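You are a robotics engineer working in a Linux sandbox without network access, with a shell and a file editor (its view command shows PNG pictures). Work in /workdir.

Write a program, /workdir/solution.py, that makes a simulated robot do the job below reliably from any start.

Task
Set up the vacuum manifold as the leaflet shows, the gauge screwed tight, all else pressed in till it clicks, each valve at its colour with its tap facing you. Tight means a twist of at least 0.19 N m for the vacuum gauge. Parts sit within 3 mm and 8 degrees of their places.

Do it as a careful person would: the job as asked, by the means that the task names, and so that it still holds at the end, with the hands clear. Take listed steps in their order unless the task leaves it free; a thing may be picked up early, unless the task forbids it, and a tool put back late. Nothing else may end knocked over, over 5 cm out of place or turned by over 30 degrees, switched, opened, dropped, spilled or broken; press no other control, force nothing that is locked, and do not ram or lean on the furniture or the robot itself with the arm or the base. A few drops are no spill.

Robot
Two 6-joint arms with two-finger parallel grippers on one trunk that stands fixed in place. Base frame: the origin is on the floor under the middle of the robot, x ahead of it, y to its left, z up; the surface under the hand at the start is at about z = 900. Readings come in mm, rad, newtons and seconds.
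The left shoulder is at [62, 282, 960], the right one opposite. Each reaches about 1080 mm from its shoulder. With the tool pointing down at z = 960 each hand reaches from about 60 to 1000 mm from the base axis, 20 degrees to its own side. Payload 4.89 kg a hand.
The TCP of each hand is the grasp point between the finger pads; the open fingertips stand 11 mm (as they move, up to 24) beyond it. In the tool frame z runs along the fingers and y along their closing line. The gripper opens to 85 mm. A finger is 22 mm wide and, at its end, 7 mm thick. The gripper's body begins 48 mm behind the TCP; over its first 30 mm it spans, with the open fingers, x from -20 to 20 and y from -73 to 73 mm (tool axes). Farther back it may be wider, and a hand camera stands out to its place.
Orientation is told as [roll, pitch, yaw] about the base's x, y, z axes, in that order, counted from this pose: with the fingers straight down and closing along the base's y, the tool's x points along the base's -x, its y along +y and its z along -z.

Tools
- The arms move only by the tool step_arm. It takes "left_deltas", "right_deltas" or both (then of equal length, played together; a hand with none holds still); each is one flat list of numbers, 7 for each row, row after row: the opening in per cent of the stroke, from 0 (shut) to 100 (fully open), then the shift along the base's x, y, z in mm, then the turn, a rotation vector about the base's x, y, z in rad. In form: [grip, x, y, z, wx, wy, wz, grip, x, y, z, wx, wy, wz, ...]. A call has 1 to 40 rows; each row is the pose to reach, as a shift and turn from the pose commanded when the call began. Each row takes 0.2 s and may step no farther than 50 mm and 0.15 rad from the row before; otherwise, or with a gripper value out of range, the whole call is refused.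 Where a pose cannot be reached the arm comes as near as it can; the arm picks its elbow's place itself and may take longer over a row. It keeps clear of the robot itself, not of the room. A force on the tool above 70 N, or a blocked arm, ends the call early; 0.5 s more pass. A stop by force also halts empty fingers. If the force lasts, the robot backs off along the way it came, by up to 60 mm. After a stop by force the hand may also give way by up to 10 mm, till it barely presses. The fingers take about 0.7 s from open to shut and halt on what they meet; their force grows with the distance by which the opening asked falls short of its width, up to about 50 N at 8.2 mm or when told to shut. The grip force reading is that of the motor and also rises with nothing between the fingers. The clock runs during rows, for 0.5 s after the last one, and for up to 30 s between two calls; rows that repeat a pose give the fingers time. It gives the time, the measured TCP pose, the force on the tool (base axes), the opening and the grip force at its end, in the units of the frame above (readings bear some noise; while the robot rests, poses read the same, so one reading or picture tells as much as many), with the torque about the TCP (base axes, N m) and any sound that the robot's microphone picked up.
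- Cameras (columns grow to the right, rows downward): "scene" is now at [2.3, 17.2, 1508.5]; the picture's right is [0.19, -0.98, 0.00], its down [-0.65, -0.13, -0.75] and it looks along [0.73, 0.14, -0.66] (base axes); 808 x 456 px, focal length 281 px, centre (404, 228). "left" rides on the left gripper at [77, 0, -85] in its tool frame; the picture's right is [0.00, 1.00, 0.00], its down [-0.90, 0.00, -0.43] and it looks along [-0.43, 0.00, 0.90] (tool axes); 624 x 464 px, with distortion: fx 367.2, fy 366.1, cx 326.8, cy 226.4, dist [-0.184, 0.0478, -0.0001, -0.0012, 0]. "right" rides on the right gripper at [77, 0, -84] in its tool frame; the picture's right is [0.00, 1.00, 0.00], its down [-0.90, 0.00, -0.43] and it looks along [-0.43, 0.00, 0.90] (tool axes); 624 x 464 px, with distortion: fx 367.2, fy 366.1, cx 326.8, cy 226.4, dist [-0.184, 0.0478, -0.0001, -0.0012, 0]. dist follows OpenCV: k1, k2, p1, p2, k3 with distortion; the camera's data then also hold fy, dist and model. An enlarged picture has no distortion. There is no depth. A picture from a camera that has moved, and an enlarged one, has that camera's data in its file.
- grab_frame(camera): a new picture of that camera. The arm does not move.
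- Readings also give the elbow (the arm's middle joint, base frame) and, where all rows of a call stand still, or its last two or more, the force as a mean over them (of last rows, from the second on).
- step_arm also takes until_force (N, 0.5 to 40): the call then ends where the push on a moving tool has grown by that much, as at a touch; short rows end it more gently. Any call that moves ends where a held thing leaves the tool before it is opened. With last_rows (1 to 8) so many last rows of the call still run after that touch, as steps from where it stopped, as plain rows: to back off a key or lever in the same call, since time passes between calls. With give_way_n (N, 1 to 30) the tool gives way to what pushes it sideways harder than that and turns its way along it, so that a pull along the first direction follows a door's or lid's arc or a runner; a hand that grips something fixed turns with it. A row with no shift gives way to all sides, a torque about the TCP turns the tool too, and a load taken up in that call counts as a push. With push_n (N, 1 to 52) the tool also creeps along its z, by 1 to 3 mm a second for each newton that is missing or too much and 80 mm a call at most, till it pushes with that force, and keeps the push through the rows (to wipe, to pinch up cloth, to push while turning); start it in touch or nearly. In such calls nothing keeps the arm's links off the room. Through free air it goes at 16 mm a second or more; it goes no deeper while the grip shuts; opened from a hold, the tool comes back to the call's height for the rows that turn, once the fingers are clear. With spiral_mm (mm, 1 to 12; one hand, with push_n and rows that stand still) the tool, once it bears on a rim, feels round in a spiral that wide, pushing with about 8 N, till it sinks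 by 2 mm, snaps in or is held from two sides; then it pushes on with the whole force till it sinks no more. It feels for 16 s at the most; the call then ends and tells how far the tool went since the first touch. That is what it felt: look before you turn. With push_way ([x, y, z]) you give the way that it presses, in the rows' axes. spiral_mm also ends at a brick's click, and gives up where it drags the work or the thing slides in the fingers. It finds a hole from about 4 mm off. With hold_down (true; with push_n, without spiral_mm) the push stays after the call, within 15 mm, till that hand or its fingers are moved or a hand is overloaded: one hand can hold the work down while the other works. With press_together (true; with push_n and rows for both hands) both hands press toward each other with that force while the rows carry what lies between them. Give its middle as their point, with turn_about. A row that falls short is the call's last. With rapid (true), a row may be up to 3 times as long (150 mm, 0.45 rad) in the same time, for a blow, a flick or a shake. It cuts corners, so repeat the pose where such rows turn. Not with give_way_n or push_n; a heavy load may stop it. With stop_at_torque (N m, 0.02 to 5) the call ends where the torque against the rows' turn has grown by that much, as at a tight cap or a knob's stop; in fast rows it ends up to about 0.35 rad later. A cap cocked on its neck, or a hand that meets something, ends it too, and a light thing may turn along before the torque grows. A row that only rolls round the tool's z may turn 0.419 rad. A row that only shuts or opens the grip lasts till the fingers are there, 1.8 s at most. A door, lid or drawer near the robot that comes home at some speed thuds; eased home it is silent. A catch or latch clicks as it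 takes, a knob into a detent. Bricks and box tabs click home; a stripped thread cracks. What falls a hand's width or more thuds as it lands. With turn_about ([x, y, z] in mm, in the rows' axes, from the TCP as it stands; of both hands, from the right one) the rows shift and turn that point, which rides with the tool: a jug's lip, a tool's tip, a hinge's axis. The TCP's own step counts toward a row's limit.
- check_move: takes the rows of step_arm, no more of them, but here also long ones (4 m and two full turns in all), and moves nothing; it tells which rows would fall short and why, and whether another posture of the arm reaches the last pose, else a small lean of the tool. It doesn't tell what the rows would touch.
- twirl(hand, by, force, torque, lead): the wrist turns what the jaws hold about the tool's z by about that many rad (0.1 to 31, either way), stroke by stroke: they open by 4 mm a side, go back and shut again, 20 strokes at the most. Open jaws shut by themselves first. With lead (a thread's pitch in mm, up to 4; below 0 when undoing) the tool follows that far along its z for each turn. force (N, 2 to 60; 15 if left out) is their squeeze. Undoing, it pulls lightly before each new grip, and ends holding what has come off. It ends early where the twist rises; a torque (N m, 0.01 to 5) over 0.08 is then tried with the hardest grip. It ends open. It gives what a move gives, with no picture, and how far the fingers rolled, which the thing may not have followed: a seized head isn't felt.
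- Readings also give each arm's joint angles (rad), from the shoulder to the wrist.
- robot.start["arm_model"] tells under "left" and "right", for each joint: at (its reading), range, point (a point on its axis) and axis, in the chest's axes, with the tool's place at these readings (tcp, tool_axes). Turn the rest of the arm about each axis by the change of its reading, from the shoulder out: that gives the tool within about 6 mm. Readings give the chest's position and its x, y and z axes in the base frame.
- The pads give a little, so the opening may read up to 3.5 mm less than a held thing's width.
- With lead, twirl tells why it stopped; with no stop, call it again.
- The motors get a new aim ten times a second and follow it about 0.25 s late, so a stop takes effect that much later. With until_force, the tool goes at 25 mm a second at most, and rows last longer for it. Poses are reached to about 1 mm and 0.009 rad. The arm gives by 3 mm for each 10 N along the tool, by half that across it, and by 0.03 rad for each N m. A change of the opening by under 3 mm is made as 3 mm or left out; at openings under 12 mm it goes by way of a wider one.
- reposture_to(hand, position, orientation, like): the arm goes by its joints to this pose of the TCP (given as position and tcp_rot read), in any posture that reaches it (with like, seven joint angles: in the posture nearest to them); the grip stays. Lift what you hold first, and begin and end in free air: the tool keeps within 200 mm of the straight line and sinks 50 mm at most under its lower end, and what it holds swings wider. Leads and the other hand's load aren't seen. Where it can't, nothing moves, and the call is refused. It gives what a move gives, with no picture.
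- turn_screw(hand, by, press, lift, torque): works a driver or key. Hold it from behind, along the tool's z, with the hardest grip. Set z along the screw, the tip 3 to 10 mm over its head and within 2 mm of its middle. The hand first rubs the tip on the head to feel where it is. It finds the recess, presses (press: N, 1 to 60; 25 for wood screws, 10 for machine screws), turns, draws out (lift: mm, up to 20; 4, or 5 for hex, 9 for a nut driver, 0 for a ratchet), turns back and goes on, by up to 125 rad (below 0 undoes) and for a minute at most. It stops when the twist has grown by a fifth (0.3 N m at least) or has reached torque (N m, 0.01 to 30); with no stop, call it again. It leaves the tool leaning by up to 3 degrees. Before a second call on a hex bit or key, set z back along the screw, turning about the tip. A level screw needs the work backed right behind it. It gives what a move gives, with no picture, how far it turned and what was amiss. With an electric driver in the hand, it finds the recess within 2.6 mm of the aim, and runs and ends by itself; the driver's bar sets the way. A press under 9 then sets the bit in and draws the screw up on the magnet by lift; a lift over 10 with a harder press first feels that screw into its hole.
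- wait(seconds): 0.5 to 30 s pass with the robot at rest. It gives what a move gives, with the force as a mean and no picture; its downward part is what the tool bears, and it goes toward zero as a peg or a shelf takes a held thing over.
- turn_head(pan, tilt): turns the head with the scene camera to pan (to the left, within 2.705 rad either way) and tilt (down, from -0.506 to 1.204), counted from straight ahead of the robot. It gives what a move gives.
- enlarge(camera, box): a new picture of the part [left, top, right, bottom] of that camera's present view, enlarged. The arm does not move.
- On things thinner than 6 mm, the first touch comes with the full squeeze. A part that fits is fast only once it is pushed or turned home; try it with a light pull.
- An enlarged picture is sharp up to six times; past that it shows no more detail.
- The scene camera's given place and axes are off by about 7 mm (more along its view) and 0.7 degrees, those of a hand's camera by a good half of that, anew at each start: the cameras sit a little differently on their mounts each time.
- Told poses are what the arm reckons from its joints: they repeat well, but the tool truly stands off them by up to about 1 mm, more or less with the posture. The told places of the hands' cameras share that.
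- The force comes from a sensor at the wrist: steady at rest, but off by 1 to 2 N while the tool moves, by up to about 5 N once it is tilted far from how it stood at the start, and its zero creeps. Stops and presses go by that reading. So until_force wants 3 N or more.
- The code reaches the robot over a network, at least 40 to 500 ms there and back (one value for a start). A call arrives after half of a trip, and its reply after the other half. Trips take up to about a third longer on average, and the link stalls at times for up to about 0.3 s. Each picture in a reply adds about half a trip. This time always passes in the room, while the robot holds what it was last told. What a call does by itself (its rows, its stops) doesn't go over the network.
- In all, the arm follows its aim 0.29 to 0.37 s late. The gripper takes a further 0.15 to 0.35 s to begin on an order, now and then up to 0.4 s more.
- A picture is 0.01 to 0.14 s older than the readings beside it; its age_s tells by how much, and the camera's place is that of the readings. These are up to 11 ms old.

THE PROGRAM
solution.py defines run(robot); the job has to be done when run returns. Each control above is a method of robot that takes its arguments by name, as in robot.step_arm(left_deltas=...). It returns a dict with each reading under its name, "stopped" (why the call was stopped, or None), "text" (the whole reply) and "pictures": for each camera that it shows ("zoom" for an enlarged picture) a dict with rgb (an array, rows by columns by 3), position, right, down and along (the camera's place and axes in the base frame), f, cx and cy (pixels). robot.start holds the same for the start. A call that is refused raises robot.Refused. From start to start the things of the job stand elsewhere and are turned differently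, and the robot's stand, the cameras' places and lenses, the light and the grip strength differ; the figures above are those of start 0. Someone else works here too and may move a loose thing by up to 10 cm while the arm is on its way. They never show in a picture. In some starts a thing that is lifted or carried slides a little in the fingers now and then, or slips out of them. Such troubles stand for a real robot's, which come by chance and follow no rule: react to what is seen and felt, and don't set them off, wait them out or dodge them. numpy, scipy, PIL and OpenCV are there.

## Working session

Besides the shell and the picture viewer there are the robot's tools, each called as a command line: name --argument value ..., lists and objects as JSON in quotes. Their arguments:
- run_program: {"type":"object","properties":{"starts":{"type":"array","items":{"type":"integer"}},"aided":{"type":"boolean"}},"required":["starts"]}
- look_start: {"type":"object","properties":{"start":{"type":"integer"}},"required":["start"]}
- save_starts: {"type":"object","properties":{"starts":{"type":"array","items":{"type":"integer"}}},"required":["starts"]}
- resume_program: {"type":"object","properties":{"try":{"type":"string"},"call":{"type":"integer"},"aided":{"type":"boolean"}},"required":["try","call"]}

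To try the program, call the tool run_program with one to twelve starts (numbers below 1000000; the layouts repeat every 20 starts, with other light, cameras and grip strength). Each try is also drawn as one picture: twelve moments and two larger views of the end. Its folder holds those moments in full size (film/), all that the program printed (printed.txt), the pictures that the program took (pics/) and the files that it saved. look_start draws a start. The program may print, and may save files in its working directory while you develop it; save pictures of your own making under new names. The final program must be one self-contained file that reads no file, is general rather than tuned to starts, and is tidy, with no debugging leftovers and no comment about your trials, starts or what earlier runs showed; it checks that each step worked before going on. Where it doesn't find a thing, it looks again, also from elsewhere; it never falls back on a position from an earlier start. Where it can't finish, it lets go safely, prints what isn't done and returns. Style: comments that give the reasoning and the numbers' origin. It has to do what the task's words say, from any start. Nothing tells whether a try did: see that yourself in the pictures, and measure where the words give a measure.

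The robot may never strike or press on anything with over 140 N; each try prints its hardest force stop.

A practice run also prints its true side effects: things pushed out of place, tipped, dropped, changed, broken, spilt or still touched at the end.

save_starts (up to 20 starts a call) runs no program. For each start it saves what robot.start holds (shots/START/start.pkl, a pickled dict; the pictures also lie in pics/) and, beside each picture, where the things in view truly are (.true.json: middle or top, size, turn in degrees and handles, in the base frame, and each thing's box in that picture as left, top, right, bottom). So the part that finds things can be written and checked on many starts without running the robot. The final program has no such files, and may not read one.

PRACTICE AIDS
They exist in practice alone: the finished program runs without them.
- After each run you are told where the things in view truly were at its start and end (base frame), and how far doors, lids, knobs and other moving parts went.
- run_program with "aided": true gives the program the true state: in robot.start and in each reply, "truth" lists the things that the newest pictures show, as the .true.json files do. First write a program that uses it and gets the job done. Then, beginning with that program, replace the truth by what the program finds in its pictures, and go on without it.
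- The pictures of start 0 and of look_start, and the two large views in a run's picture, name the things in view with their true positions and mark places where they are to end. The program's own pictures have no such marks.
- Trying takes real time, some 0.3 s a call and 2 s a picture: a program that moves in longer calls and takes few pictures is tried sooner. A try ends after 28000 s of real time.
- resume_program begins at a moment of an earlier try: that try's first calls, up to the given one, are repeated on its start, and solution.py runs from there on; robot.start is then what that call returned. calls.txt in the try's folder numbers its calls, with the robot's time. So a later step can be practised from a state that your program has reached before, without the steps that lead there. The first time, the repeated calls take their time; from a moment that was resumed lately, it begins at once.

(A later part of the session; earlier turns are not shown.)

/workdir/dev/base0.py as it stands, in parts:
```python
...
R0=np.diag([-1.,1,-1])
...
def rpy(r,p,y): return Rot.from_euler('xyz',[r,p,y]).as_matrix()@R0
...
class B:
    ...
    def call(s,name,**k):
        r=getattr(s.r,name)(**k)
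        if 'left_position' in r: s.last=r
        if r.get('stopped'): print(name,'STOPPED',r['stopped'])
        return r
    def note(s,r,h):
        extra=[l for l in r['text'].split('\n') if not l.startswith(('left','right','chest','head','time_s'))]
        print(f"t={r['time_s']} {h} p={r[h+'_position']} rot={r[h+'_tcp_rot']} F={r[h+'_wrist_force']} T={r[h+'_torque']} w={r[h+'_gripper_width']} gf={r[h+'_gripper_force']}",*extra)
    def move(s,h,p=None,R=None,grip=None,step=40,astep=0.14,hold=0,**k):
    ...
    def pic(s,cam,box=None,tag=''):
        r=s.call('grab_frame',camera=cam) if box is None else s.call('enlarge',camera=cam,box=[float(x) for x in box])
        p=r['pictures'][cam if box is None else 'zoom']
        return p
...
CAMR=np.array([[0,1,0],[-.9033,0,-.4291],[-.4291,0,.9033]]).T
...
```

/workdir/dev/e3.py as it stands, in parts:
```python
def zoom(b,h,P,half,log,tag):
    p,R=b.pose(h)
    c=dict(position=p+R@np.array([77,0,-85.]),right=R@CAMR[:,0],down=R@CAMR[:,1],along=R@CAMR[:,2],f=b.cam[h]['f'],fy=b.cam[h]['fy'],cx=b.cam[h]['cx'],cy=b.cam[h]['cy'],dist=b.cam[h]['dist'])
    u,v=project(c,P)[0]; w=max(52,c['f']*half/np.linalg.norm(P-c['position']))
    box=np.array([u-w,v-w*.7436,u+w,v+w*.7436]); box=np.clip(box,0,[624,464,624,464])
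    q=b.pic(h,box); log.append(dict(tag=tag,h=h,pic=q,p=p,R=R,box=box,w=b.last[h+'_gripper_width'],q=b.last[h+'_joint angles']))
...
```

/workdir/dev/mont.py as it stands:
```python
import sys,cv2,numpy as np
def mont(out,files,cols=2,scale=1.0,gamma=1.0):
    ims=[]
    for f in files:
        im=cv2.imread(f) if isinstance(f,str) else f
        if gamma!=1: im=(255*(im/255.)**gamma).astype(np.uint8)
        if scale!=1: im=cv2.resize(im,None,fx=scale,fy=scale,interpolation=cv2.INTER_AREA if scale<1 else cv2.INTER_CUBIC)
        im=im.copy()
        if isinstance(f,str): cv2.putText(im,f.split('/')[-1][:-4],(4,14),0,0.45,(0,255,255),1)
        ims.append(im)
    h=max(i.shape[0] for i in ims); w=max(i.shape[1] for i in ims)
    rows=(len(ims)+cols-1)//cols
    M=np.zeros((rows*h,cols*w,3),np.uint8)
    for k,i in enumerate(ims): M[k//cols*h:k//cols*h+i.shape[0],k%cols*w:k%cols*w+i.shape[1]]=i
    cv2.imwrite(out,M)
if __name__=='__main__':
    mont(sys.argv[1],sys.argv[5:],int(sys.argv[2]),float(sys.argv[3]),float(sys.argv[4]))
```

```bash
cd /workdir; mkdir -p src; cat > src/10_geom.py <<'EOF'
import itertools
import math

import cv2
import numpy as np
from scipy.spatial.transform import Rotation

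# ---------------------------------------------------------------------------
# Geometry.  A pose is a 4 x 4 matrix; lengths are mm, angles rad.
# ---------------------------------------------------------------------------
X, Y, Z = np.eye(3)
DOWN = np.diag([-1.0, 1.0, -1.0])  # the tool's axes at roll = pitch = yaw = 0


def vec(*values):
    return np.array(values, float)


def norm(v):
    return np.linalg.norm(v, axis=-1)


def unit(v):
    return v / np.maximum(norm(v), 1e-9)[..., None]


def rot(v):
    """Rotation matrix of a rotation vector."""
    return cv2.Rodrigues(np.array(v, float))[0]


def rotvec(R):
    return Rotation.from_matrix(R).as_rotvec()


def angle(a, b):
    return math.acos(np.clip(unit(a) @ unit(b), -1.0, 1.0))


def wrap(a):
    return (a + math.pi) % (2 * math.pi) - math.pi


def heading(v):
    return math.atan2(v[1], v[0])


def pose(R=np.eye(3), p=(0, 0, 0)):
    T = np.eye(4)
    T[:3, :3], T[:3, 3] = R, p
    return T


def shift(*p):
    return pose(p=np.ravel(p))


def turn(v):
    return pose(rot(v))


def inv(T):
    return pose(T[:3, :3].T, -T[:3, :3].T @ T[:3, 3])


def apply(T, points):
    return np.asarray(points, float) @ T[:3, :3].T + T[:3, 3]


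def step6(x):
    """The small pose change with shift x[:3] and rotation vector x[3:6]."""
    return pose(rot(x[3:6]), x[:3])


def axes_from(z, x):
    """Axes with this z, and x as near to the given one as it can be."""
    z = unit(z)
    x = unit(x - z * (x @ z))
    return np.stack([x, np.cross(z, x), z], 1)


def spread(a, b, gap):
    """Evenly spaced values inside a..b, about `gap` apart."""
    n = max(1, round(abs(b - a) / gap))
    return a + (b - a) * (np.arange(n) + 0.5) / n
EOF
cat > src/20_shapes.py <<'EOF'


# ---------------------------------------------------------------------------
# Shapes.  Each gives the edges that it shows to an eye (points and their
# tangents), and tells which lines of sight it blocks.
# ---------------------------------------------------------------------------
SKIN = 0.2  # solids are shrunk by this, so that they don't hide their own edges


def slab(start, way, low, high):
    """Interval of t in which start + t * way lies between low and high."""
    way = np.where(np.abs(way) < 1e-9, 1e-9, way)
    a, b = (low - start) / way, (high - start) / way
    return np.minimum(a, b), np.maximum(a, b)


class Ring:
    """A circle drawn on a face: a hole's rim or a printed dot."""

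    def __init__(self, centre, radius, axis=Z):
        self.centre, self.radius, self.axis = vec(*centre), radius, axis
        self.u, self.v = np.roll(axis, 1), np.roll(axis, 2)

    def edges(self, eye, gap):
        a = spread(0, 2 * math.pi, min(gap / self.radius, 0.5))[:, None]
        out = np.cos(a) * self.u + np.sin(a) * self.v
        return self.centre + self.radius * out, np.cos(a) * self.v - np.sin(a) * self.u

    def blocks(self, points, eye):
        return np.zeros(len(points), bool)


class Rod:
    """A cylinder or cone from `low` to `high` along an axis through `at`."""

    def __init__(self, low, high, radius, top_radius=None, axis=Z, at=(0, 0, 0), rims=(0, 1)):
        self.low, self.high, self.axis, self.at = low, high, axis, vec(*at)
        self.radii = radius, top_radius or radius
        self.ends = [Ring(self.at + h * axis, r, axis) for h, r in zip((low, high), self.radii)]
        self.rims = [self.ends[i] for i in rims]

    def edges(self, eye, gap):
        found = [ring.edges(eye, gap) for ring in self.rims]
        (r0, r1), length = self.radii, self.high - self.low
        height = (eye - self.at) @ self.axis
        out = eye - self.at - height * self.axis
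        # The outline runs where the line of sight grazes the side.
        cos = (r0 + (r1 - r0) * (height - self.low) / length) / max(norm(out), 1e-6)
        if abs(cos) < 0.9:
            out = unit(out)
            across = math.sqrt(1 - cos * cos) * np.cross(self.axis, out)
            t = spread(0, 1, gap / length)[:, None]
            for side in (cos * out + across, cos * out - across):
                a = self.ends[0].centre + r0 * side
                b = self.ends[1].centre + r1 * side
                found.append((a + t * (b - a), np.tile(unit(b - a), (len(t), 1))))
        return join(found)

    def blocks(self, points, eye):
        start, way = points - self.at, eye - points
        h, dh = start @ self.axis, way @ self.axis
        t0, t1 = slab(h, dh, self.low + SKIN, self.high - SKIN)
        a = np.maximum((way * way).sum(1) - dh * dh, 1e-9)
        b = (start * way).sum(1) - h * dh
        c = (start * start).sum(1) - h * h - (min(self.radii) - SKIN) ** 2
        root = np.sqrt(np.maximum(b * b - a * c, 0))
        return np.maximum(np.maximum(t0, (-b - root) / a), 0) < np.minimum(t1, (-b + root) / a)


class Block:
    """A box between two corners, with its edges rounded off by `bevel`."""

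    def __init__(self, low, high, bevel=0.0, drawn=True):
        self.low, self.high = np.minimum(low, high) * 1.0, np.maximum(low, high) * 1.0
        self.bevel, self.drawn = bevel, drawn

    def edges(self, eye, gap):
        found = []
        low, high = self.low + self.bevel, self.high - self.bevel
        for k, si, sj in itertools.product(range(3 * self.drawn), (-1, 1), (-1, 1)):
            i, j = (k + 1) % 3, (k + 2) % 3
            point = np.zeros(3)
            point[i], point[j] = high[i] if si > 0 else low[i], high[j] if sj > 0 else low[j]
            facing_i, facing_j = si * (eye - point)[i], sj * (eye - point)[j]
            if facing_i * facing_j < 0:  # on the outline: graze the rounding
                graze = unit(vec(abs(facing_j), abs(facing_i))) * self.bevel
                point[i] += si * graze[0]
                point[j] += sj * graze[1]
            elif self.bevel or facing_i < 0:  # a rounded crease is too soft to place
                continue
            along = np.eye(3)[k]
            t = spread(low[k], high[k], gap)[:, None]
            found.append((point + t * along, np.tile(along, (len(t), 1))))
        return join(found)

    def blocks(self, points, eye):
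        inset = SKIN + 0.3 * self.bevel
        t0, t1 = slab(points, eye - points, self.low + inset, self.high - inset)
        return np.maximum(t0.max(1), 0) < np.minimum(t1.min(1), 1)

    def distance(self, points):
        outside = np.maximum(self.low - points, points - self.high)
        return norm(np.maximum(outside, 0)) + np.minimum(outside.max(-1), 0)


def join(pieces):
    pieces = pieces or [(np.zeros((0, 3)), np.zeros((0, 3)))]
    return tuple(np.concatenate(column) for column in zip(*pieces))


def hidden(shapes, points, eye):
    return np.any([shape.blocks(points, eye) for shape in shapes], axis=0)


def outline(shapes, eye, gap):
    """The edges of these shapes that an eye (in their frame) can see."""
    points, tangents = join([shape.edges(eye, gap) for shape in shapes])
    seen = ~hidden(shapes, points, eye)
    return points[seen], tangents[seen]
EOF
cat > src/30_view.py <<'EOF'


# ---------------------------------------------------------------------------
# Pictures, and fitting shapes to their edges.
# ---------------------------------------------------------------------------
# Brightness and two colour differences; the colour ones count more, as they
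# mark a part's border but not a shadow's.
CHANNELS = np.array([[0.33, 0.34, 0.33], [1.0, 0.0, -1.0], [-0.6, 1.2, -0.6]], np.float32)


class View:
    """An undistorted picture with its camera's pose."""

    def __init__(self, picture, camera):
        self.camera = camera
        self.f = picture["f"]
        self.centre = vec(picture["cx"], picture["cy"]) - 0.5  # pixel middles
        self.rgb = cv2.GaussianBlur(picture["rgb"].astype(np.float32), (0, 0), 0.8)
        self.size = vec(*self.rgb.shape[1::-1])
        self.screens = []  # (pose in the camera's frame, shapes) that may hide things

    def pixels(self, points):
        """Pixels of points in the camera's frame."""
        return self.centre + self.f * points[..., :2] / np.maximum(points[..., 2:], 1.0)

    def project(self, points):
        return self.pixels(apply(inv(self.camera), points))

    def ray(self, pixels):
        flat = (np.asarray(pixels, float) - self.centre) / self.f
        return np.concatenate([flat, np.ones_like(flat[..., :1])], -1) @ self.camera[:3, :3].T

    def at_height(self, pixels, z):
        ray, eye = self.ray(pixels), self.camera[:3, 3]
        return eye + ray * (z - eye[2]) / np.minimum(ray[..., 2:], -1e-3)

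    def shows(self, points, margin=3):
        """Which points (camera frame) lie in the picture with nothing in front."""
        pixels = self.pixels(points)
        seen = ((pixels > margin) & (pixels < self.size - margin)).all(1) & (points[:, 2] > 20)
        for place, shapes in self.screens:
            back = inv(place)
            seen &= ~hidden(shapes, apply(back, points), back[:3, 3])
        return seen

    def colours(self, pixels):
        return sample(self.rgb, pixels)


def sample(image, pixels):
    flat = pixels.reshape(-1, pixels.shape[-2], 2).astype(np.float32)
    values = cv2.remap(image, flat, None, cv2.INTER_LINEAR, borderMode=cv2.BORDER_REPLICATE)
    return values.reshape(pixels.shape[:-1] + image.shape[2:])


def match_edges(view, shapes, place, reach, gap):
    """Search across each visible edge of the shapes (posed in the camera's frame)
    for the picture's edge, up to `reach` mm away.  Gives the model points, the
    edge normals, the pixels found, the edges' strength (0 to 1) and mm per pixel."""
    points, tangents = outline(shapes, inv(place)[:3, 3], gap)
    seen = view.shows(apply(place, points))
    points, tangents = points[seen], tangents[seen]
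    if len(points) < 4:
        return None
    local = apply(place, points)
    pixels = view.pixels(local)
    along = unit(view.pixels(apply(place, points + 0.1 * tangents)) - pixels)
    normals = along[:, ::-1] * (1, -1)
    scale = np.median(local[:, 2]) / view.f
    span = max(reach / scale, 2.5)
    stride = max(1.0, span / 12)
    offsets = stride * np.arange(-math.ceil(span / stride) - 2, math.ceil(span / stride) + 3)
    line = pixels[:, None] + normals[:, None] * offsets[:, None]
    # Three parallel profiles: their mean has less grain, and their difference
    # gives away edges that cross the model's instead of following it.
    side = along[:, None] * 1.5 * stride
    left, middle, right = (view.colours(line + k * side) @ CHANNELS.T for k in (-1, 0, 1))
    profile = (left + middle + right) / 3
    light = profile[..., 0].mean(1, keepdims=True) + 25
    across = norm(profile[:, 2:] - profile[:, :-2]) / light
    crossing = norm(right - left)[:, 1:-1] / light / 1.5
    inner = across[:, 1:-1]
    clean = np.maximum(inner - crossing[:, 1:-1], 0)
    strength = clean ** 2 / (clean ** 2 + 0.05 ** 2)
    peaks = (inner >= across[:, :-2]) & (inner >= across[:, 2:])
    merit = peaks * strength * clean ** 0.3 * np.exp(-(offsets[2:-2] / span) ** 2)
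    rows, best = np.arange(len(points)), merit.argmax(1)
    a, b, c = (across[rows, best + k] for k in range(3))
    fine = np.clip(0.5 * (a - c) / np.minimum(a - 2 * b + c, -1e-6), -0.5, 0.5)
    found = pixels + normals * (offsets[best + 2] + fine * stride)[:, None]
    return points, normals, found, (strength * peaks)[rows, best], scale


def fit(sights, start, prior, reaches, gap=1.2):
    """Adjust parameters till the models' edges lie on the pictures' edges.

    sights: (view, shapes, function from parameters to pose in the camera's frame).
    prior: function from parameters to residuals in standard deviations.
    Gives the parameters and, for each sight, the share of edges that match."""
    x, tiny = np.array(start, float), 1e-4
    for reach in reaches:
        trials = [x] + list(x + tiny * np.eye(len(x)))
        columns, weights, tolerances = [], [], []
        for view, shapes, place in sights:
            match = match_edges(view, shapes, place(x), reach, gap)
            if match:
                points, normals, found, strength, scale = match
                columns.append([((view.pixels(apply(place(t), points)) - found) * normals).sum(1)
                                * scale for t in trials])
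                # Errors of neighbouring edge points aren't independent; 0.15 mm plus
                # half a pixel each gives the priors their due.
                weights.append(strength / (0.15 + 0.5 * scale) ** 2)
                tolerances.append(np.full(len(points), max(0.3 * reach, 0.6 * scale)))
        if not columns:
            break
        errors, weight, tolerance = (np.concatenate(v, -1) for v in (columns, weights, tolerances))
        beliefs = np.array([prior(t) for t in trials])
        J, K = (errors[1:] - errors[0]).T / tiny, (beliefs[1:] - beliefs[0]).T / tiny
        change = np.zeros(len(x))
        for _ in range(4):  # reweighting drops the edges that belong to something else
            w = weight / (1 + ((errors[0] + J @ change) / tolerance) ** 2) ** 2
            change = -np.linalg.solve(J.T @ (J * w[:, None]) + K.T @ K + 1e-3 * np.eye(len(x)),
                                      J.T @ (w * errors[0]) + K.T @ beliefs[0])
        x = x + change
    return x, [agreement(view, shapes, place(x), gap) for view, shapes, place in sights]


def agreement(view, shapes, place, gap=1.2):
    """Share of the model's visible edges that have a picture edge right at them."""
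    match = match_edges(view, shapes, place, 0.6, gap)
    if not match:
        return 0.0
    points, normals, found, strength, scale = match
    miss = ((view.pixels(apply(place, points)) - found) * normals).sum(1) * scale
    return float(np.mean(strength * np.exp(-(miss / (0.25 + 0.7 * scale)) ** 2)))
EOF
cat > dev/lib.py <<'EOF'
import glob,pickle,sys,json,time
sys.path.insert(0,'/workdir/dev')
from mont import mont
for _f in sorted(glob.glob('/workdir/src/*.py')): exec(compile(open(_f).read(),_f,'exec'))
np.set_printoptions(precision=2,suppress=True,linewidth=160)
def told(pic): return pose(Rotation.from_matrix(np.stack([pic['right'],pic['down'],pic['along']],1)).as_matrix(),pic['position'])
def loadpic(path):
    p=json.load(open(path[:-4]+'.json')); p={k:(np.array(v) if isinstance(v,list) else v) for k,v in p.items()}; p['rgb']=cv2.imread(path)[...,::-1].copy(); return p
def draw(view,items,gamma=0.7,gap=0.6):
    im=(255*(np.clip(view.rgb[...,::-1],0,255)/255)**gamma).astype(np.uint8).copy()
    for shapes,place in items:
        P,_=outline(shapes,inv(place)[:3,3],gap); L=apply(place,P)
        if len(P)==0: continue
        for u in view.pixels(L[view.shows(L)]): cv2.circle(im,(int(u[0]*16),int(u[1]*16)),12,(255,0,255),-1,cv2.LINE_AA,4)
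    return im
def geofit(make,g0,viewsets,reaches=(1.5,1,.6,.4,.3,.3),gap=0.8,sig=None):
    """joint fit of geometry g and a free pose per (view,place)"""
    g=np.array(g0,float); places=[p.copy() for _,p in viewsets]; n=len(g)
    for reach in reaches:
        rows=[];rhs=[];N=n+6*len(places)
        for k,(v,_) in enumerate(viewsets):
            pl=places[k]; sh=make(g); m=match_edges(v,sh,pl,reach,gap)
            if not m: continue
            P,nr,fo,st,sc=m; e=((v.pixels(apply(pl,P))-fo)*nr).sum(1)*sc
            J=np.zeros((len(P),N)); eye=inv(pl)[:3,3]
            from scipy.spatial import cKDTree
            A,At=join([s.edges(eye,gap) for s in sh]); idx=cKDTree(np.c_[A]).query(P)[1]
            for i in range(n):
                for d in(1e-3,-1e-3):
                    B,_=join([s.edges(eye,gap) for s in make(g+d*np.eye(n)[i])])
                    if len(B)==len(A): J[:,i]=(((v.pixels(apply(pl,B[idx]))-fo)*nr).sum(1)*sc-e)/d; break
            for i in range(6): J[:,n+6*k+i]=(((v.pixels(apply(pl@step6(1e-4*np.eye(6)[i]),P))-fo)*nr).sum(1)*sc-e)/1e-4
            w=np.sqrt(st)/(1+(e/max(.3*reach,.6*sc))**2)/(.05+.5*sc)
            rows.append(J*w[:,None]); rhs.append(-e*w)
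        J=np.vstack(rows+[np.diag(np.r_[1/np.array(sig if sig is not None else [1.]*n),np.tile([.3,.3,.3,5,5,5],len(places))])]); r=np.concatenate(rhs+[np.zeros(N)])
        d=np.linalg.lstsq(J,r,rcond=None)[0]; g+=d[:n]
        places=[p@step6(d[n+6*k:n+6*k+6]) for k,p in enumerate(places)]
    return g,places
EOF
cat > /tmp/g1.py <<'EOF'
exec(open('dev/lib.py').read())
# manifold frame: origin on port line at port top height, at port 1..; x back, y left
def make(g):
    dx,dz,rd,rp,rc,rh,hc,gy,gx,gz,rb,rbc,rbh,hbc=g
    s=[]
    for i in range(6):
        y=100-40*i
        s+=[Ring((dx,y,dz),rd),Rod(dz,0,rp,at=(0,y,0),rims=(1,)),Ring((0,y,0),rc)]
    s+=[Rod(dz,gz,rb,at=(gx,gy,0),rims=(1,)),Ring((gx,gy,gz),rbc)]
    return s
g0=[-21,-12,6.5,7,4.5,3,1.5,-148,0,0,10,6.5,5,1.5]
L=pickle.load(open('runs/005_start5/log.pkl','rb'))
M=shift(657+4,108+37,964)
vs=[]
for h,x in(('right',[-2.85,.6,3.5]),('left',[-4.2,-.2,4])):
  for l in L:
    if l['h']==h and l['tag']in('man','port'):
        T=told(l['pic']); T[:3,3]+=l['R']@x
        v=View(l['pic'],T); pl=inv(T)@M
        x6,q=fit([(v,make(g0),lambda x:pl@step6(x))],np.zeros(6),lambda x:x/[2,2,2,.004,.004,.004],(3,2,1.5,1))
        vs.append((v,pl@step6(x6)))
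g,pls=geofit(make,g0,vs,reaches=(2,1.5,1.5,1,1,.6,.4,.4))
print(g)
mont('v/a.png',[draw(v,[(make(g),p)]) for (v,_),p in zip(vs,pls)][1:5],2)
for (v,_),p in zip(vs,pls): print((v.camera@p)[:3,3],np.degrees(rotvec((v.camera@p)[:3,:3])),round(agreement(v,make(g),p),2))
EOF
python3 /tmp/g1.py
```

```text
[ -21.05  -11.74    6.43    7.48    4.56    3.      1.5  -149.     -0.02   -0.06   10.41    6.66    5.      1.5 ]
[663.18 145.28 965.15] [ 0.2  -0.48 -0.33] 0.81
[663.01 145.39 964.76] [ 0.13 -0.6  -0.37] 0.84
[662.96 145.35 964.86] [ 0.2  -1.25 -0.37] 0.82
[663.11 145.14 965.03] [ 0.24 -0.26 -0.23] 0.78
[663.13 145.05 965.09] [ 0.04 -1.03 -0.37] 0.76
[660.84 145.49 964.58] [ 0.19  0.   -0.32] 0.74
[661.51 146.09 964.22] [ 0.28 -0.01 -0.31] 0.79
[662.37 144.8  962.59] [-0.12 -0.25  0.05] 0.28
[661.99 142.93 962.1 ] [0.12 0.15 0.05] 0.31
[660.63 145.39 962.6 ] [-1.27 -1.85  0.71] 0.21
[661.16 145.84 963.79] [ 0.05 -0.28 -0.23] 0.83
[660.97 146.17 964.16] [-0.05 -0.2  -0.22] 0.8
[661.37 145.88 963.95] [ 0.11 -0.13 -0.17] 0.81
[660.61 145.78 963.56] [-0.23 -0.12 -0.22] 0.76
[660.52 145.74 963.79] [-0.11 -0.11 -0.21] 0.83
[661.39 145.74 964.  ] [ 0.18 -0.34 -0.22] 0.81
[661.7  145.35 963.81] [ 0.12 -0.25 -0.21] 0.86
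[661.83 145.5  963.83] [ 0.12 -0.19 -0.23] 0.78
```

View /workdir/v/a.png

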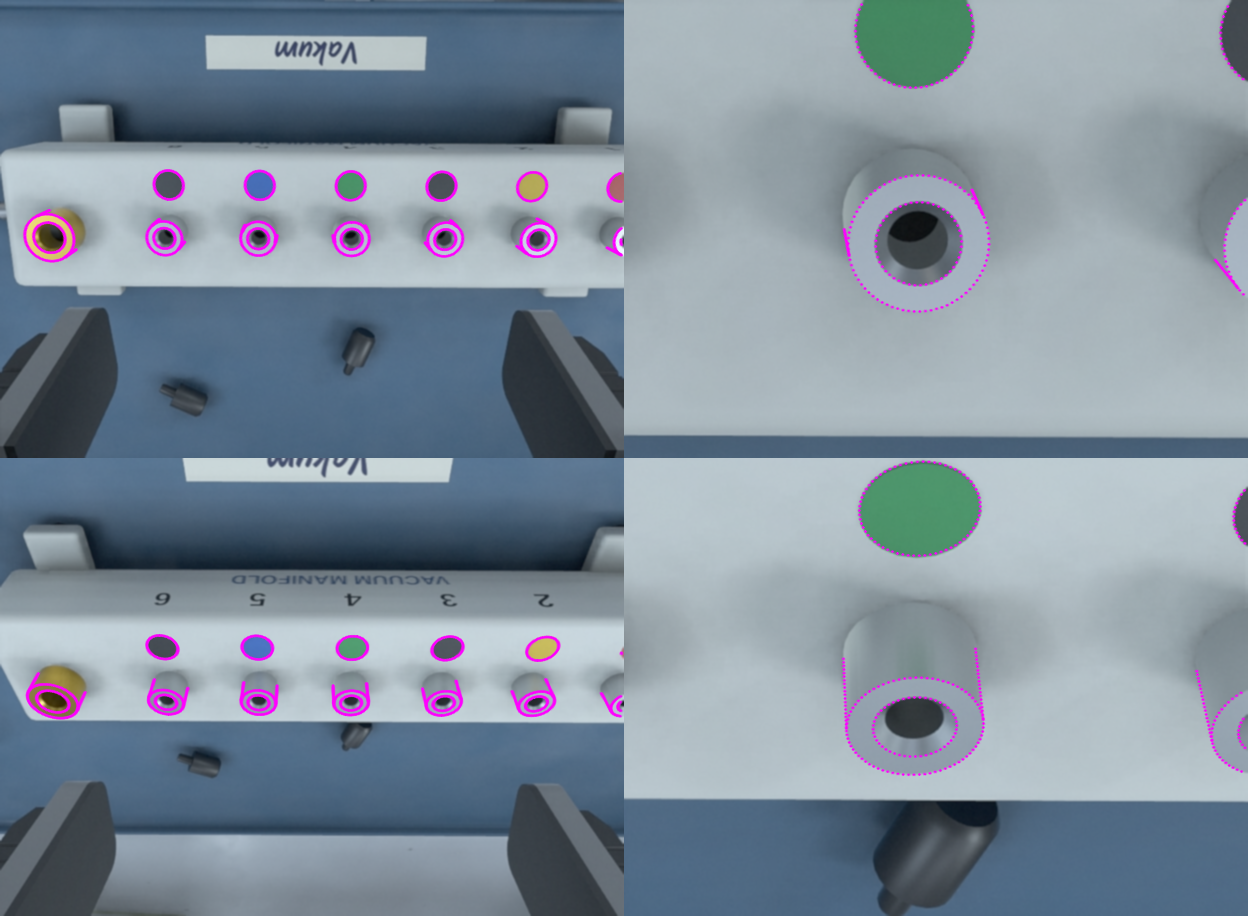

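```bash
cd /workdir; cat > /tmp/g2.py <<'EOF'
exec(open('dev/lib.py').read())
from base0 import CAMR
def tipz(w): return 11+math.sqrt(57.5**2-(37-(85.3-w)/2)**2)-44
def pads(w,g):
    d,t,hw,ln,t1=g
    z=tipz(w)
    return [Block((-hw,s*(w/2+d),z-ln),(hw,s*(w/2+t),z)) for s in(-1,1)]
L=pickle.load(open('runs/005_start5/log.pkl','rb'))
MOUNT=pose(Rotation.from_matrix(CAMR).as_matrix(),(76.8,0,-84.3))
ims=[]
for h,x in(('right',[-2.85,.6,3.5]),('left',[-4.2,-.2,4])):
  ls=[l for l in L if l['h']==h and l['tag']=='fing']
  g=[0,7.3,11,37.5,1]
  S=[(View(l['pic'],np.eye(4)),pads(l['w'],g),lambda q:inv(shift(x)@MOUNT@step6(q))) for l in ls]
  q,a=fit(S,np.zeros(6),lambda x:x/[3,3,3,.006,.006,.006],(3,2,2,1.5,1,.6,.4))
  print(h,(shift(x)@MOUNT@step6(q))[:3,3]-MOUNT[:3,3],np.degrees(q[3:]),a,[l['w'] for l in ls])
  ims+=[draw(v,[(s,p(q))],0.5) for v,s,p in S]
mont('v/a.png',ims[:4]+ims[6:],2)
EOF
python3 /tmp/g2.py
```

```text
right [-2.19  2.11  2.49] [ 0.25 -1.03  0.16] [0.48442029196287106, 0.4164119595177347, 0.40559162164396173, 0.16473741082230384] [85.2, 42.5, 14.5, 0.0]
left [-3.75 -0.81  3.42] [-0.09  0.   -0.22] [0.5256183395801405, 0.5556323962083071, 0.5847255839414822, 0.10596553797871665] [85.2, 42.5, 14.5, 0.0]
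```

View /workdir/v/a.png

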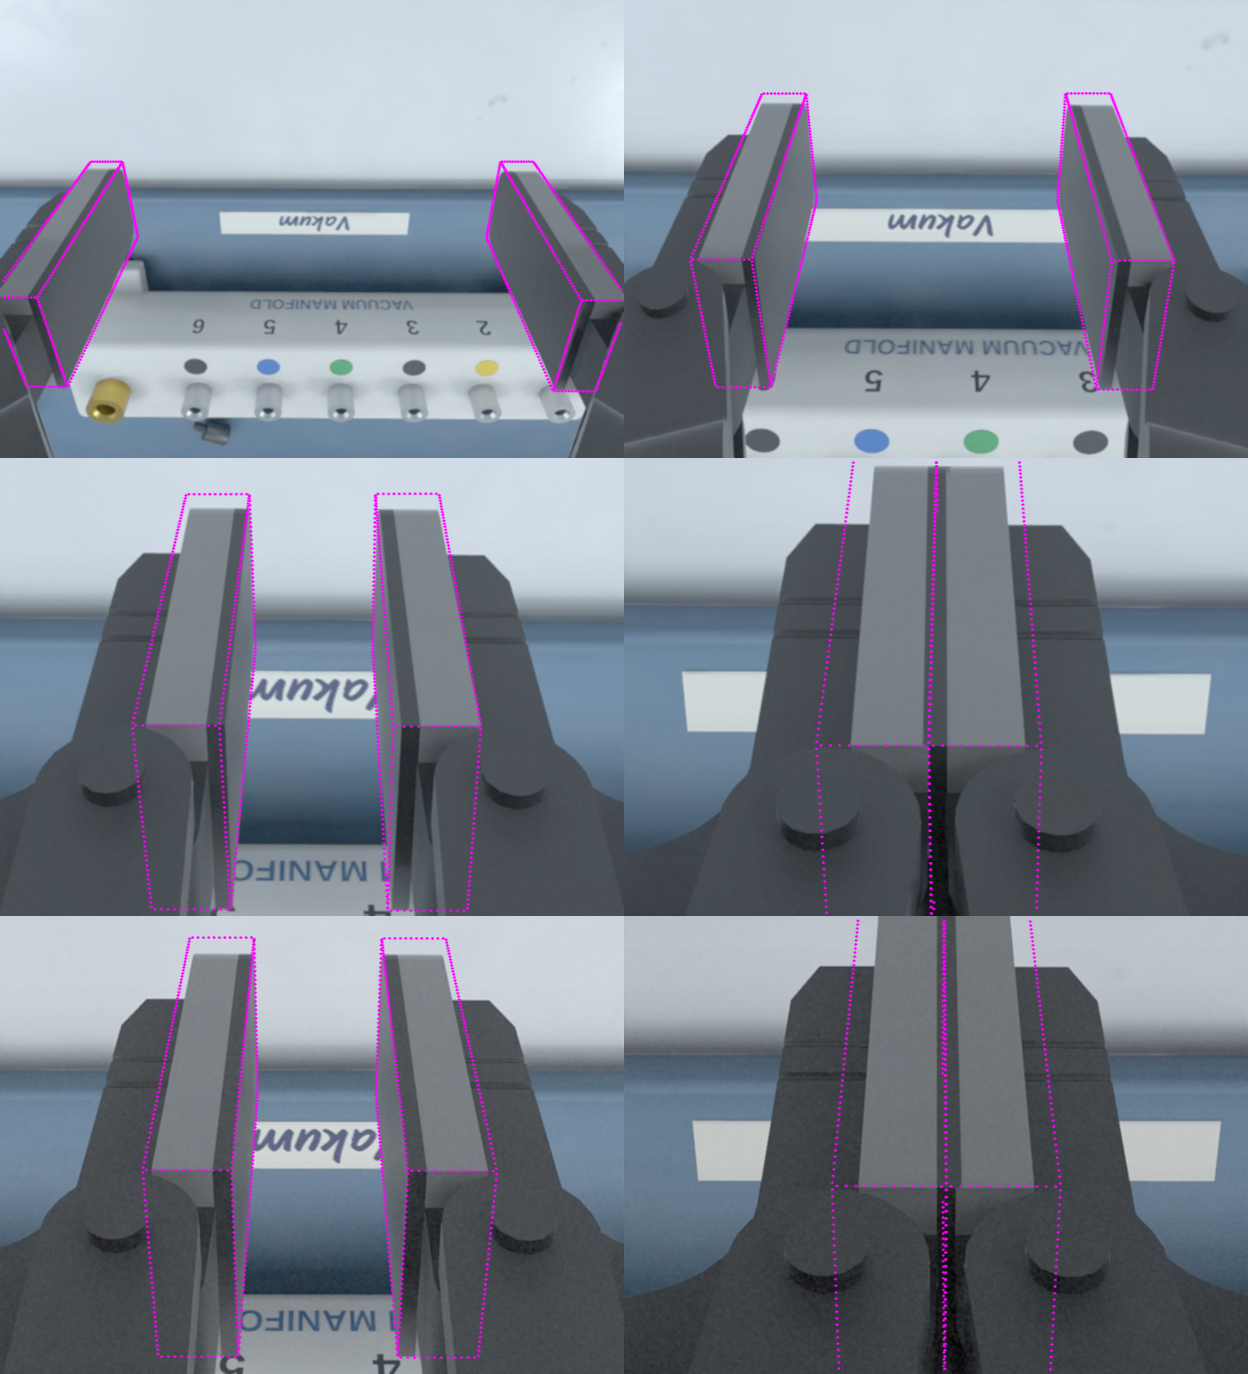

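```bash
cd /workdir; cat > /tmp/g3.py <<'EOF'
exec(open('dev/lib.py').read())
def valve(g):
    r,L,rt0,rt1,lt,zt,rb,xb,x0,x1,hw,hh,rc,rh,hc=g
    return [Rod(0,L,r),Rod(-lt,0,rt0,rt1),Rod(xb,x0,rb,axis=X,at=(0,0,zt),rims=(0,)),Block((x0,-hw,zt-hh),(x1,hw,zt+hh),1.0),Ring((0,0,L),rc)]
g0=[7,32,2.2,2.6,9,11,4.5,-9,12,18,11,3,4.5,3,1.5]
def stop(g):
    r,L,rt0,rt1,lt,ch,rc=g
    return [Rod(0,L-ch,r,rims=(0,)),Rod(L-ch,L,r,rc,rims=(1,)),Rod(-lt,0,rt0,rt1)]
s0=[7,18,2.2,2.6,9,1.5,5.5]
def lying(az,el): # az: heading of top; tap angle from up
    a=vec(math.cos(az),math.sin(az),0); return axes_from(a,rot(a*el)@Z)
def mk(n,tgt,R,tipuv,shapes,lt=9):
    p=loadpic(f'runs/003_start0/pics/{n:03d}_zoom.png'); T=told(p); T[:3,3]+=[0.6,-.2,5]
    v=View(p,T); tip=v.at_height(vec(*tipuv),tgt)
    W=pose(R,tip+R[:,2]*lt); pl=inv(T)@W
    x,q=fit([(v,shapes,lambda x:pl@step6(x))],np.zeros(6),lambda x:x/[2,2,2,.1,.1,.2],(3,2,2,1.5,1,1,.6))
    return v,pl@step6(x)
k=1/.8
B=lying(math.radians(157),math.radians(-65)); Rr=lying(math.radians(42),math.radians(-65))
vs=[mk(11,911,B,(218*k,303*k),valve(g0)),mk(13,911,B,((724-499)*k,272*k),valve(g0)),mk(16,911,Rr,(110*k,(415-366)*k),valve(g0)),mk(18,911,Rr,((608-499)*k,(432-366)*k),valve(g0)),
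    mk(21,952,axes_from(Z,-X),(254*k,(930-732)*k),valve(g0),-32),mk(23,952,axes_from(Z,-X),((744-499)*k,(1000-732)*k),valve(g0),-32)]
g,pls=geofit(valve,g0,vs,reaches=(2,1.5,1.5,1,1,.6,.4,.4,.3,.3),sig=[1,1e-4]+[1]*13); print(g)
ims=[draw(v,[(valve(g),p)]) for (v,_),p in zip(vs,pls)]
for (v,_),p in zip(vs,pls): W=v.camera@p; print(W[:3,3],W[:3,2],W[:3,0],round(agreement(v,valve(g),p),2))
S=lying(math.radians(209),0)
vs=[mk(26,911,S,(296*k,(1333-1098)*k),stop(s0)),mk(28,911,S,((790-499)*k,(1322-1098)*k),stop(s0))]
g,pls=geofit(stop,s0,vs,reaches=(2,1.5,1.5,1,1,.6,.4,.4,.3,.3),sig=[1,1e-4]+[1]*5); print(g)
ims+=[draw(v,[(stop(g),p)]) for (v,_),p in zip(vs,pls)]
for (v,_),p in zip(vs,pls): W=v.camera@p; print(W[:3,3],W[:3,2],W[:3,0],round(agreement(v,stop(g),p),2))
mont('v/a.png',ims,3,0.7)
EOF
python3 /tmp/g3.py
```

```text
[ 7.02 32.    2.66  2.97  8.93 11.01  4.78 -9.03 12.22 17.83 10.93  3.46  4.66  3.    1.5 ]
[565.83 348.32 910.52] [-0.92  0.38 -0.02] [-0.37 -0.88  0.28] 0.86
[570.11 348.53 908.52] [-0.92  0.38 -0.02] [-0.37 -0.88  0.29] 0.83
[651.49 294.67 910.44] [ 0.76  0.65 -0.02] [-0.62  0.73  0.29] 0.88
[655.78 294.93 908.61] [ 0.76  0.65 -0.02] [-0.62  0.73  0.28] 0.81
[618.14 464.08 918.54] [0. 0. 1.] [-1. -0.  0.] 0.87
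[622.65 464.51 917.1 ] [0. 0. 1.] [-1. -0.  0.] 0.81
[ 6.87 18.    2.58  2.78  8.82  1.89  5.31]
[635.16 515.99 909.95] [-0.86 -0.5   0.02] [0.01 0.01 1.  ] 0.77
[638.46 516.65 909.45] [-0.87 -0.5   0.03] [0.02 0.01 1.  ] 0.74
```

View /workdir/v/a.png

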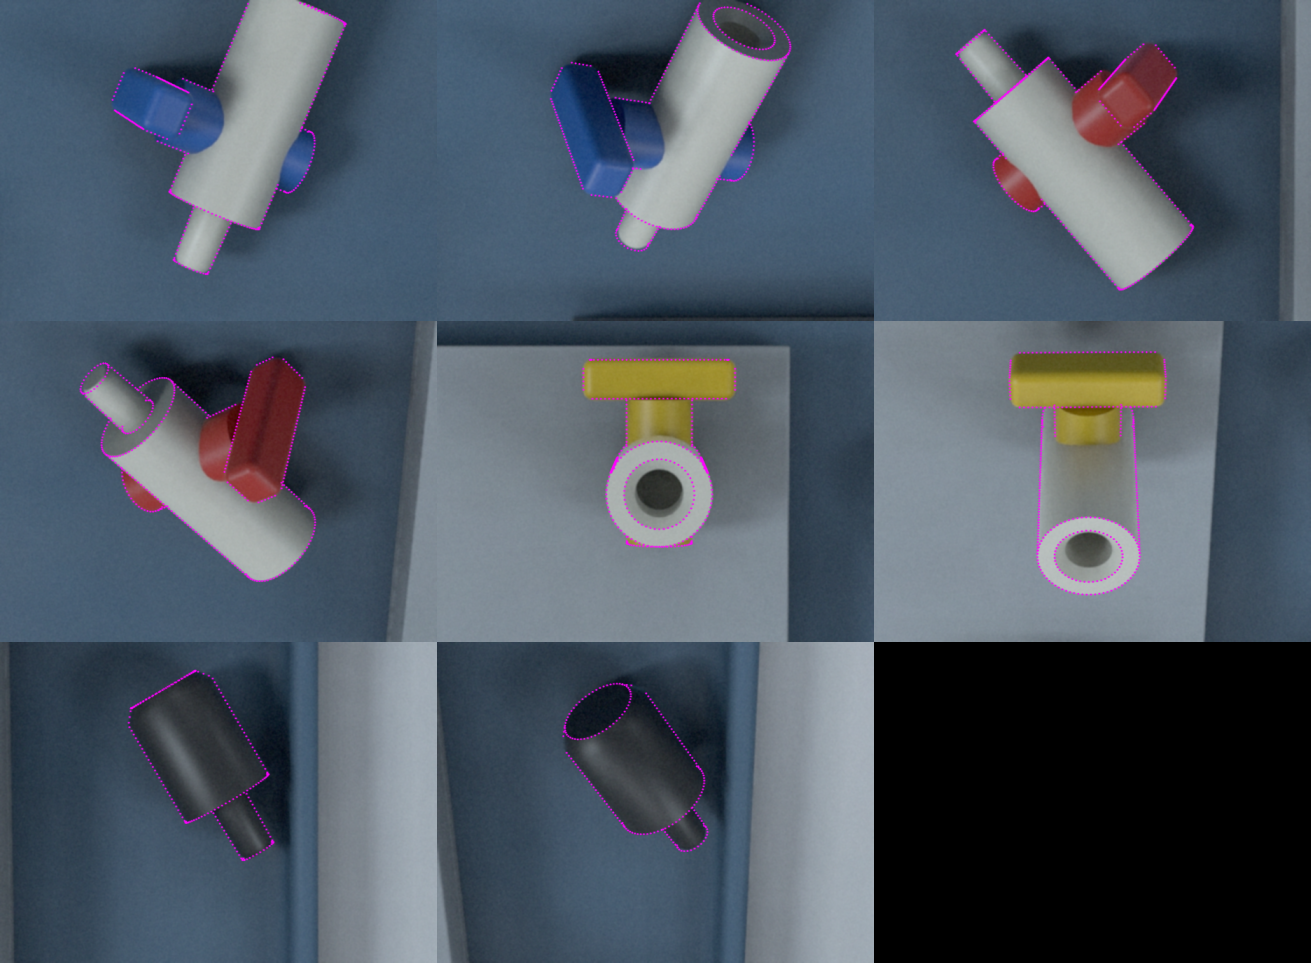

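```bash
cd /workdir
cat > dev/e4.py <<'EOF'
def tipz(w): return 11+math.sqrt(57.5**2-(37-(85.3-w)/2)**2)-44
def tr(b,name):
    r=b.call('grab_frame',camera='scene')
    print('   TRUTH',[(t['name'],t['centre'],t['yaw'],t['tilt']) for t in r['truth'] if any(n in t['name'] for n in name)])
def go(b,h,p,R=None,**k):
    b.move(h,p,R,hold=1,**k); return b.move(h,p,R,hold=1)
def run(robot):
    b=B(robot)
    T={t['name']:np.array(t['centre']) for t in robot.start['truth']}
    M=T['vacuum manifold']+[4,37,30]; G=T['vacuum gauge']
    b.move('left',[500,450,1200])
    h='right'; R=rpy(0,0,0)
    go(b,h,[G[0],G[1],1040],R,grip=75)
    go(b,h,[G[0],G[1],975.5],R)
    b.note(b.move(h,grip=0),h)
    b.note(b.move(h,[G[0],G[1],1040],step=10),h)
    b.pic(h)
    go(b,h,[M[0],M[1]-149,1040],R); go(b,h,[M[0],M[1]-149,1016],R)
    b.note(b.move(h,[M[0],M[1]-149,995],step=1,until_force=6),h)
    tr(b,['gauge','vacuum man'])
    for i in range(8):
        r=b.call('twirl',hand=h,by=6.28,force=20,torque=0.25,lead=1.0); b.note(r,h); 
        tr(b,['gauge','vacuum man'])
        if i==0: print(list(r.keys()))
        if 'twist' in r['text'] or 'torque' in r['text'].split('head pan')[-1]: break
    b.move(h,grip=85); b.move(h,[M[0],M[1]-149,1100]); b.move(h,[500,-300,1150])
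    h='left'; V=T['yellow luer valve']+[4.5,0,0]; R=rpy(0,0,math.pi/2)
    go(b,h,[V[0],V[1],1020],R,grip=30); go(b,h,[V[0],V[1],952-13+tipz(14)],R)
    b.note(b.move(h,grip=0),h)
    b.note(b.move(h,[V[0],V[1],1040],step=5),h)
    b.pic(h,[327-80,220,327+80,340])
    P=M+[0,60,0]; z=964+32-13+tipz(14)
    go(b,h,[P[0],P[1],1040],R); go(b,h,[P[0],P[1],z+12],R)
    b.pic(h,[327-80,220,327+80,340])
    for f in (4,4,4,4,8,8,8):
        r=b.move(h,[P[0],P[1],z-12],step=1,until_force=f); b.note(r,h); b.note(b.call('wait',seconds=.5),h)
        if 'click' in r['text']: break
    tr(b,['yellow'])
    b.pic(h,[327-80,220,327+80,340])
    b.note(b.move(h,grip=30),h); b.move(h,[P[0],P[1],1100]); b.move(h,[500,450,1200],R0)
    tr(b,['yellow'])
    h='right'; C=[t['centre'] for t in robot.start['truth'] if 'binding' in t['name']][0]; R=rpy(0,0,math.pi/2)
    go(b,h,[C[0],C[1],1050],R,grip=35); go(b,h,[C[0],C[1],977-22+tipz(17)],R)
    b.note(b.move(h,grip=0),h)
    b.note(b.move(h,[C[0],C[1],1060],step=5),h); b.move(h,[C[0],C[1],1110])
    b.pic(h,[327-110,170,327+110,340])
    z=996+60-22+tipz(17)
    go(b,h,[P[0],P[1],1110],R); go(b,h,[P[0],P[1],z+13],R)
    b.pic(h,[327-110,170,327+110,340]); b.pic('scene',[330,170,465,260])
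    for f in (4,4,4,4,8,8,8):
        r=b.move(h,[P[0],P[1],z-12],step=1,until_force=f); b.note(r,h); b.note(b.call('wait',seconds=.5),h)
        if 'click' in r['text']: break
    b.note(b.move(h,grip=35),h); b.move(h,[P[0],P[1],1150])
    tr(b,['yellow','binding','vacuum'])
    b.pic('scene',[330,170,465,260])
EOF
cat dev/base0.py dev/e4.py > solution.py
```

```text
(no output)
```

run_program --starts '[0]' --aided true

```text
start 0: the program ran to its end; ended at 254 s after 87 calls; force stops 0; side effects: none; picture: runs/006_start0/film.png
truly, at the start (base frame, mm): vacuum gauge middle [657.0, -248.0, 950.0], turned -90.0 degrees; luer stopper middle [635.0, 515.0, 911.0], turned 25.0 degrees; luer stopper middle [709.0, 73.0, 911.0], turned -106.0 degrees; red luer valve middle [661.0, 306.0, 912.0], turned -45.0 degrees; yellow luer valve middle [617.0, 465.0, 931.0], turned -90.0 degrees; green luer valve middle [687.0, 465.0, 931.0], turned -90.0 degrees; blue luer valve middle [557.0, 349.0, 912.0], turned 72.0 degrees; binding column middle [622.0, -140.0, 942.0], turned -90.0 degrees; binding column middle [622.0, -190.0, 942.0], turned -90.0 degrees; binding column middle [692.0, -140.0, 942.0], turned -90.0 degrees; binding column middle [692.0, -190.0, 942.0], turned -90.0 degrees; vacuum manifold middle [607.0, 108.0, 934.0], turned -90.0 degrees; valve holder middle [657.0, 410.0, 912.0], turned -90.0 degrees; manifold tray middle [657.0, 110.0, 906.0], turned -90.0 degrees
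truly, at the end (base frame, mm): vacuum gauge middle [610.0, -4.0, 977.0], turned -85.0 degrees; luer stopper middle [636.0, 513.0, 911.0], turned -60.0 degrees; luer stopper middle [707.0, 74.0, 911.0], turned 162.0 degrees; red luer valve middle [661.0, 306.0, 912.0], turned -45.0 degrees; yellow luer valve middle [537.0, 183.0, 917.0], turned -63.0 degrees; green luer valve middle [687.0, 465.0, 931.0], turned -90.0 degrees; blue luer valve middle [557.0, 349.0, 912.0], turned 72.0 degrees; binding column middle [611.0, 204.0, 989.0], turned -93.0 degrees; binding column middle [692.0, -140.0, 942.0], turned -90.0 degrees; binding column middle [692.0, -190.0, 942.0], turned -90.0 degrees; vacuum manifold middle [607.0, 108.0, 934.0], turned -90.0 degrees; manifold tray middle [657.0, 110.0, 906.0], turned -90.0 degrees; valve holder middle [657.0, 410.0, 912.0], turned -90.0 degrees; foil cap middle [965.0, 375.0, 1066.0], turned 95.0 degrees; conical flask middle [965.0, 375.0, 987.0], turned 95.0 degrees; column holder middle [657.0, -190.0, 921.0], turned -90.0 degrees
truly, parts that move: rear unit fourth drawer slides from 0 (shut) to 300 (open) mm: 0 at the start, 0 to 0 on the way, 0 at the end; film box flap turns from 0 (shut) to 120 (open) degrees: 16 at the start, 16 to 16 on the way, 16 at the end
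llow luer valve', [537.0, 183.0, 917.0], -63.0, 90)]
t=208.5 right p=[622.5, -139.2, 980.0] rot=[-0.003, 0.0, 1.571] F=[-1.2, 0.5, 0.5] T=[-0.06, -0.16, 0.0] w=17.9 gf=49.7
t=212.9 right p=[622.2, -140.0, 1059.5] rot=[-0.003, 0.0, 1.571] F=[-0.3, -0.9, -0.4] T=[0.13, -0.03, -0.01] w=17.9 gf=49.4
t=230.2 right p=[610.8, 204.7, 1047.2] rot=[0.005, 0.002, 1.571] F=[-0.3, -0.3, 0.5] T=[0.05, -0.04, 0.02] w=17.9 gf=49.9
t=231.7 right p=[610.8, 204.7, 1047.2] rot=[0.005, 0.002, 1.571] F=[-0.4, -0.3, 0.6] T=[0.05, -0.05, 0.02] w=17.9 gf=50.0
t=233.0 right p=[610.7, 205.0, 1046.2] rot=[0.005, 0.002, 1.571] F=[0.1, -0.3, 0.1] T=[0.05, 0.03, 0.02] w=17.9 gf=49.4
t=234.5 right p=[610.7, 204.9, 1046.1] rot=[0.005, 0.002, 1.571] F=[0.1, -0.5, 0.1] T=[0.08, 0.02, 0.02] w=17.9 gf=49.9
t=235.8 right p=[610.7, 204.9, 1046.1] rot=[0.005, 0.002, 1.571] F=[0.1, -0.7, 0.0] T=[0.1, 0.03, 0.02] w=17.9 gf=50.1
t=237.4 right p=[610.7, 204.9, 1046.1] rot=[0.005, 0.002, 1.571] F=[0.1, -0.6, 0.0] T=[0.09, 0.03, 0.02] w=17.9 gf=49.6
t=238.7 right p=[610.7, 204.9, 1046.1] rot=[0.005, 0.002, 1.571] F=[-0.1, -0.3, 0.1] T=[0.06, 0.0, 0.02] w=17.9 gf=50.3
t=240.2 right p=[610.7, 204.9, 1046.1] rot=[0.005, 0.002, 1.571] F=[0.2, -0.3, 0.0] T=[0.05, 0.03, 0.02] w=17.9 gf=49.8
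t=241.5 right p=[612.0, 204.9, 1047.2] rot=[0.005, 0.002, 1.571] F=[0.4, -0.3, -0.3] T=[0.05, 0.06, 0.01] w=17.9 gf=49.7
t=243.0 right p=[612.0, 204.9, 1047.2] rot=[0.005, 0.002, 1.571] F=[0.4, -0.4, -0.1] T=[0.06, 0.06, 0.01] w=17.9 gf=49.8
t=244.4 right p=[610.8, 205.8, 1046.1] rot=[0.005, 0.002, 1.571] F=[-0.3, 0.4, 0.0] T=[-0.06, -0.03, 0.02] w=17.9 gf=49.8
t=245.9 right p=[610.9, 205.7, 1046.1] rot=[0.005, 0.002, 1.571] F=[-0.1, 0.4, -0.1] T=[-0.06, -0.01, 0.01] w=17.9 gf=49.5
t=247.2 right p=[610.8, 204.9, 1046.1] rot=[0.005, 0.002, 1.571] F=[-1.0, -0.6, 0.0] T=[0.09, -0.13, 0.01] w=17.9 gf=49.2
t=248.8 right p=[610.8, 204.9, 1046.1] rot=[0.005, 0.002, 1.571] F=[-0.9, -0.6, -0.1] T=[0.09, -0.11, 0.01] w=17.9 gf=49.8
t=250.6 right p=[610.8, 204.9, 1046.1] rot=[0.005, 0.002, 1.571] F=[-0.8, -0.8, -0.1] T=[0.11, -0.11, 0.01] w=29.9 gf=0.0
   TRUTH [('vacuum gauge', [610.0, -4.0, 977.0], -85.0, 0), ('yellow luer valve', [537.0, 183.0, 917.0], -63.0, 90), ('binding column', [611.0, 204.0, 989.0], -93.0, 0), ('binding column', [622.0, -190.0, 942.0], -90.0, 0), ('binding column', [692.0, -140.0, 942.0], -90.0, 0), ('binding column', [692.0, -190.0, 942.0], -90.0, 0), ('vacuum manifold', [607.0, 108.0, 934.0], -90.0, 0)]
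```

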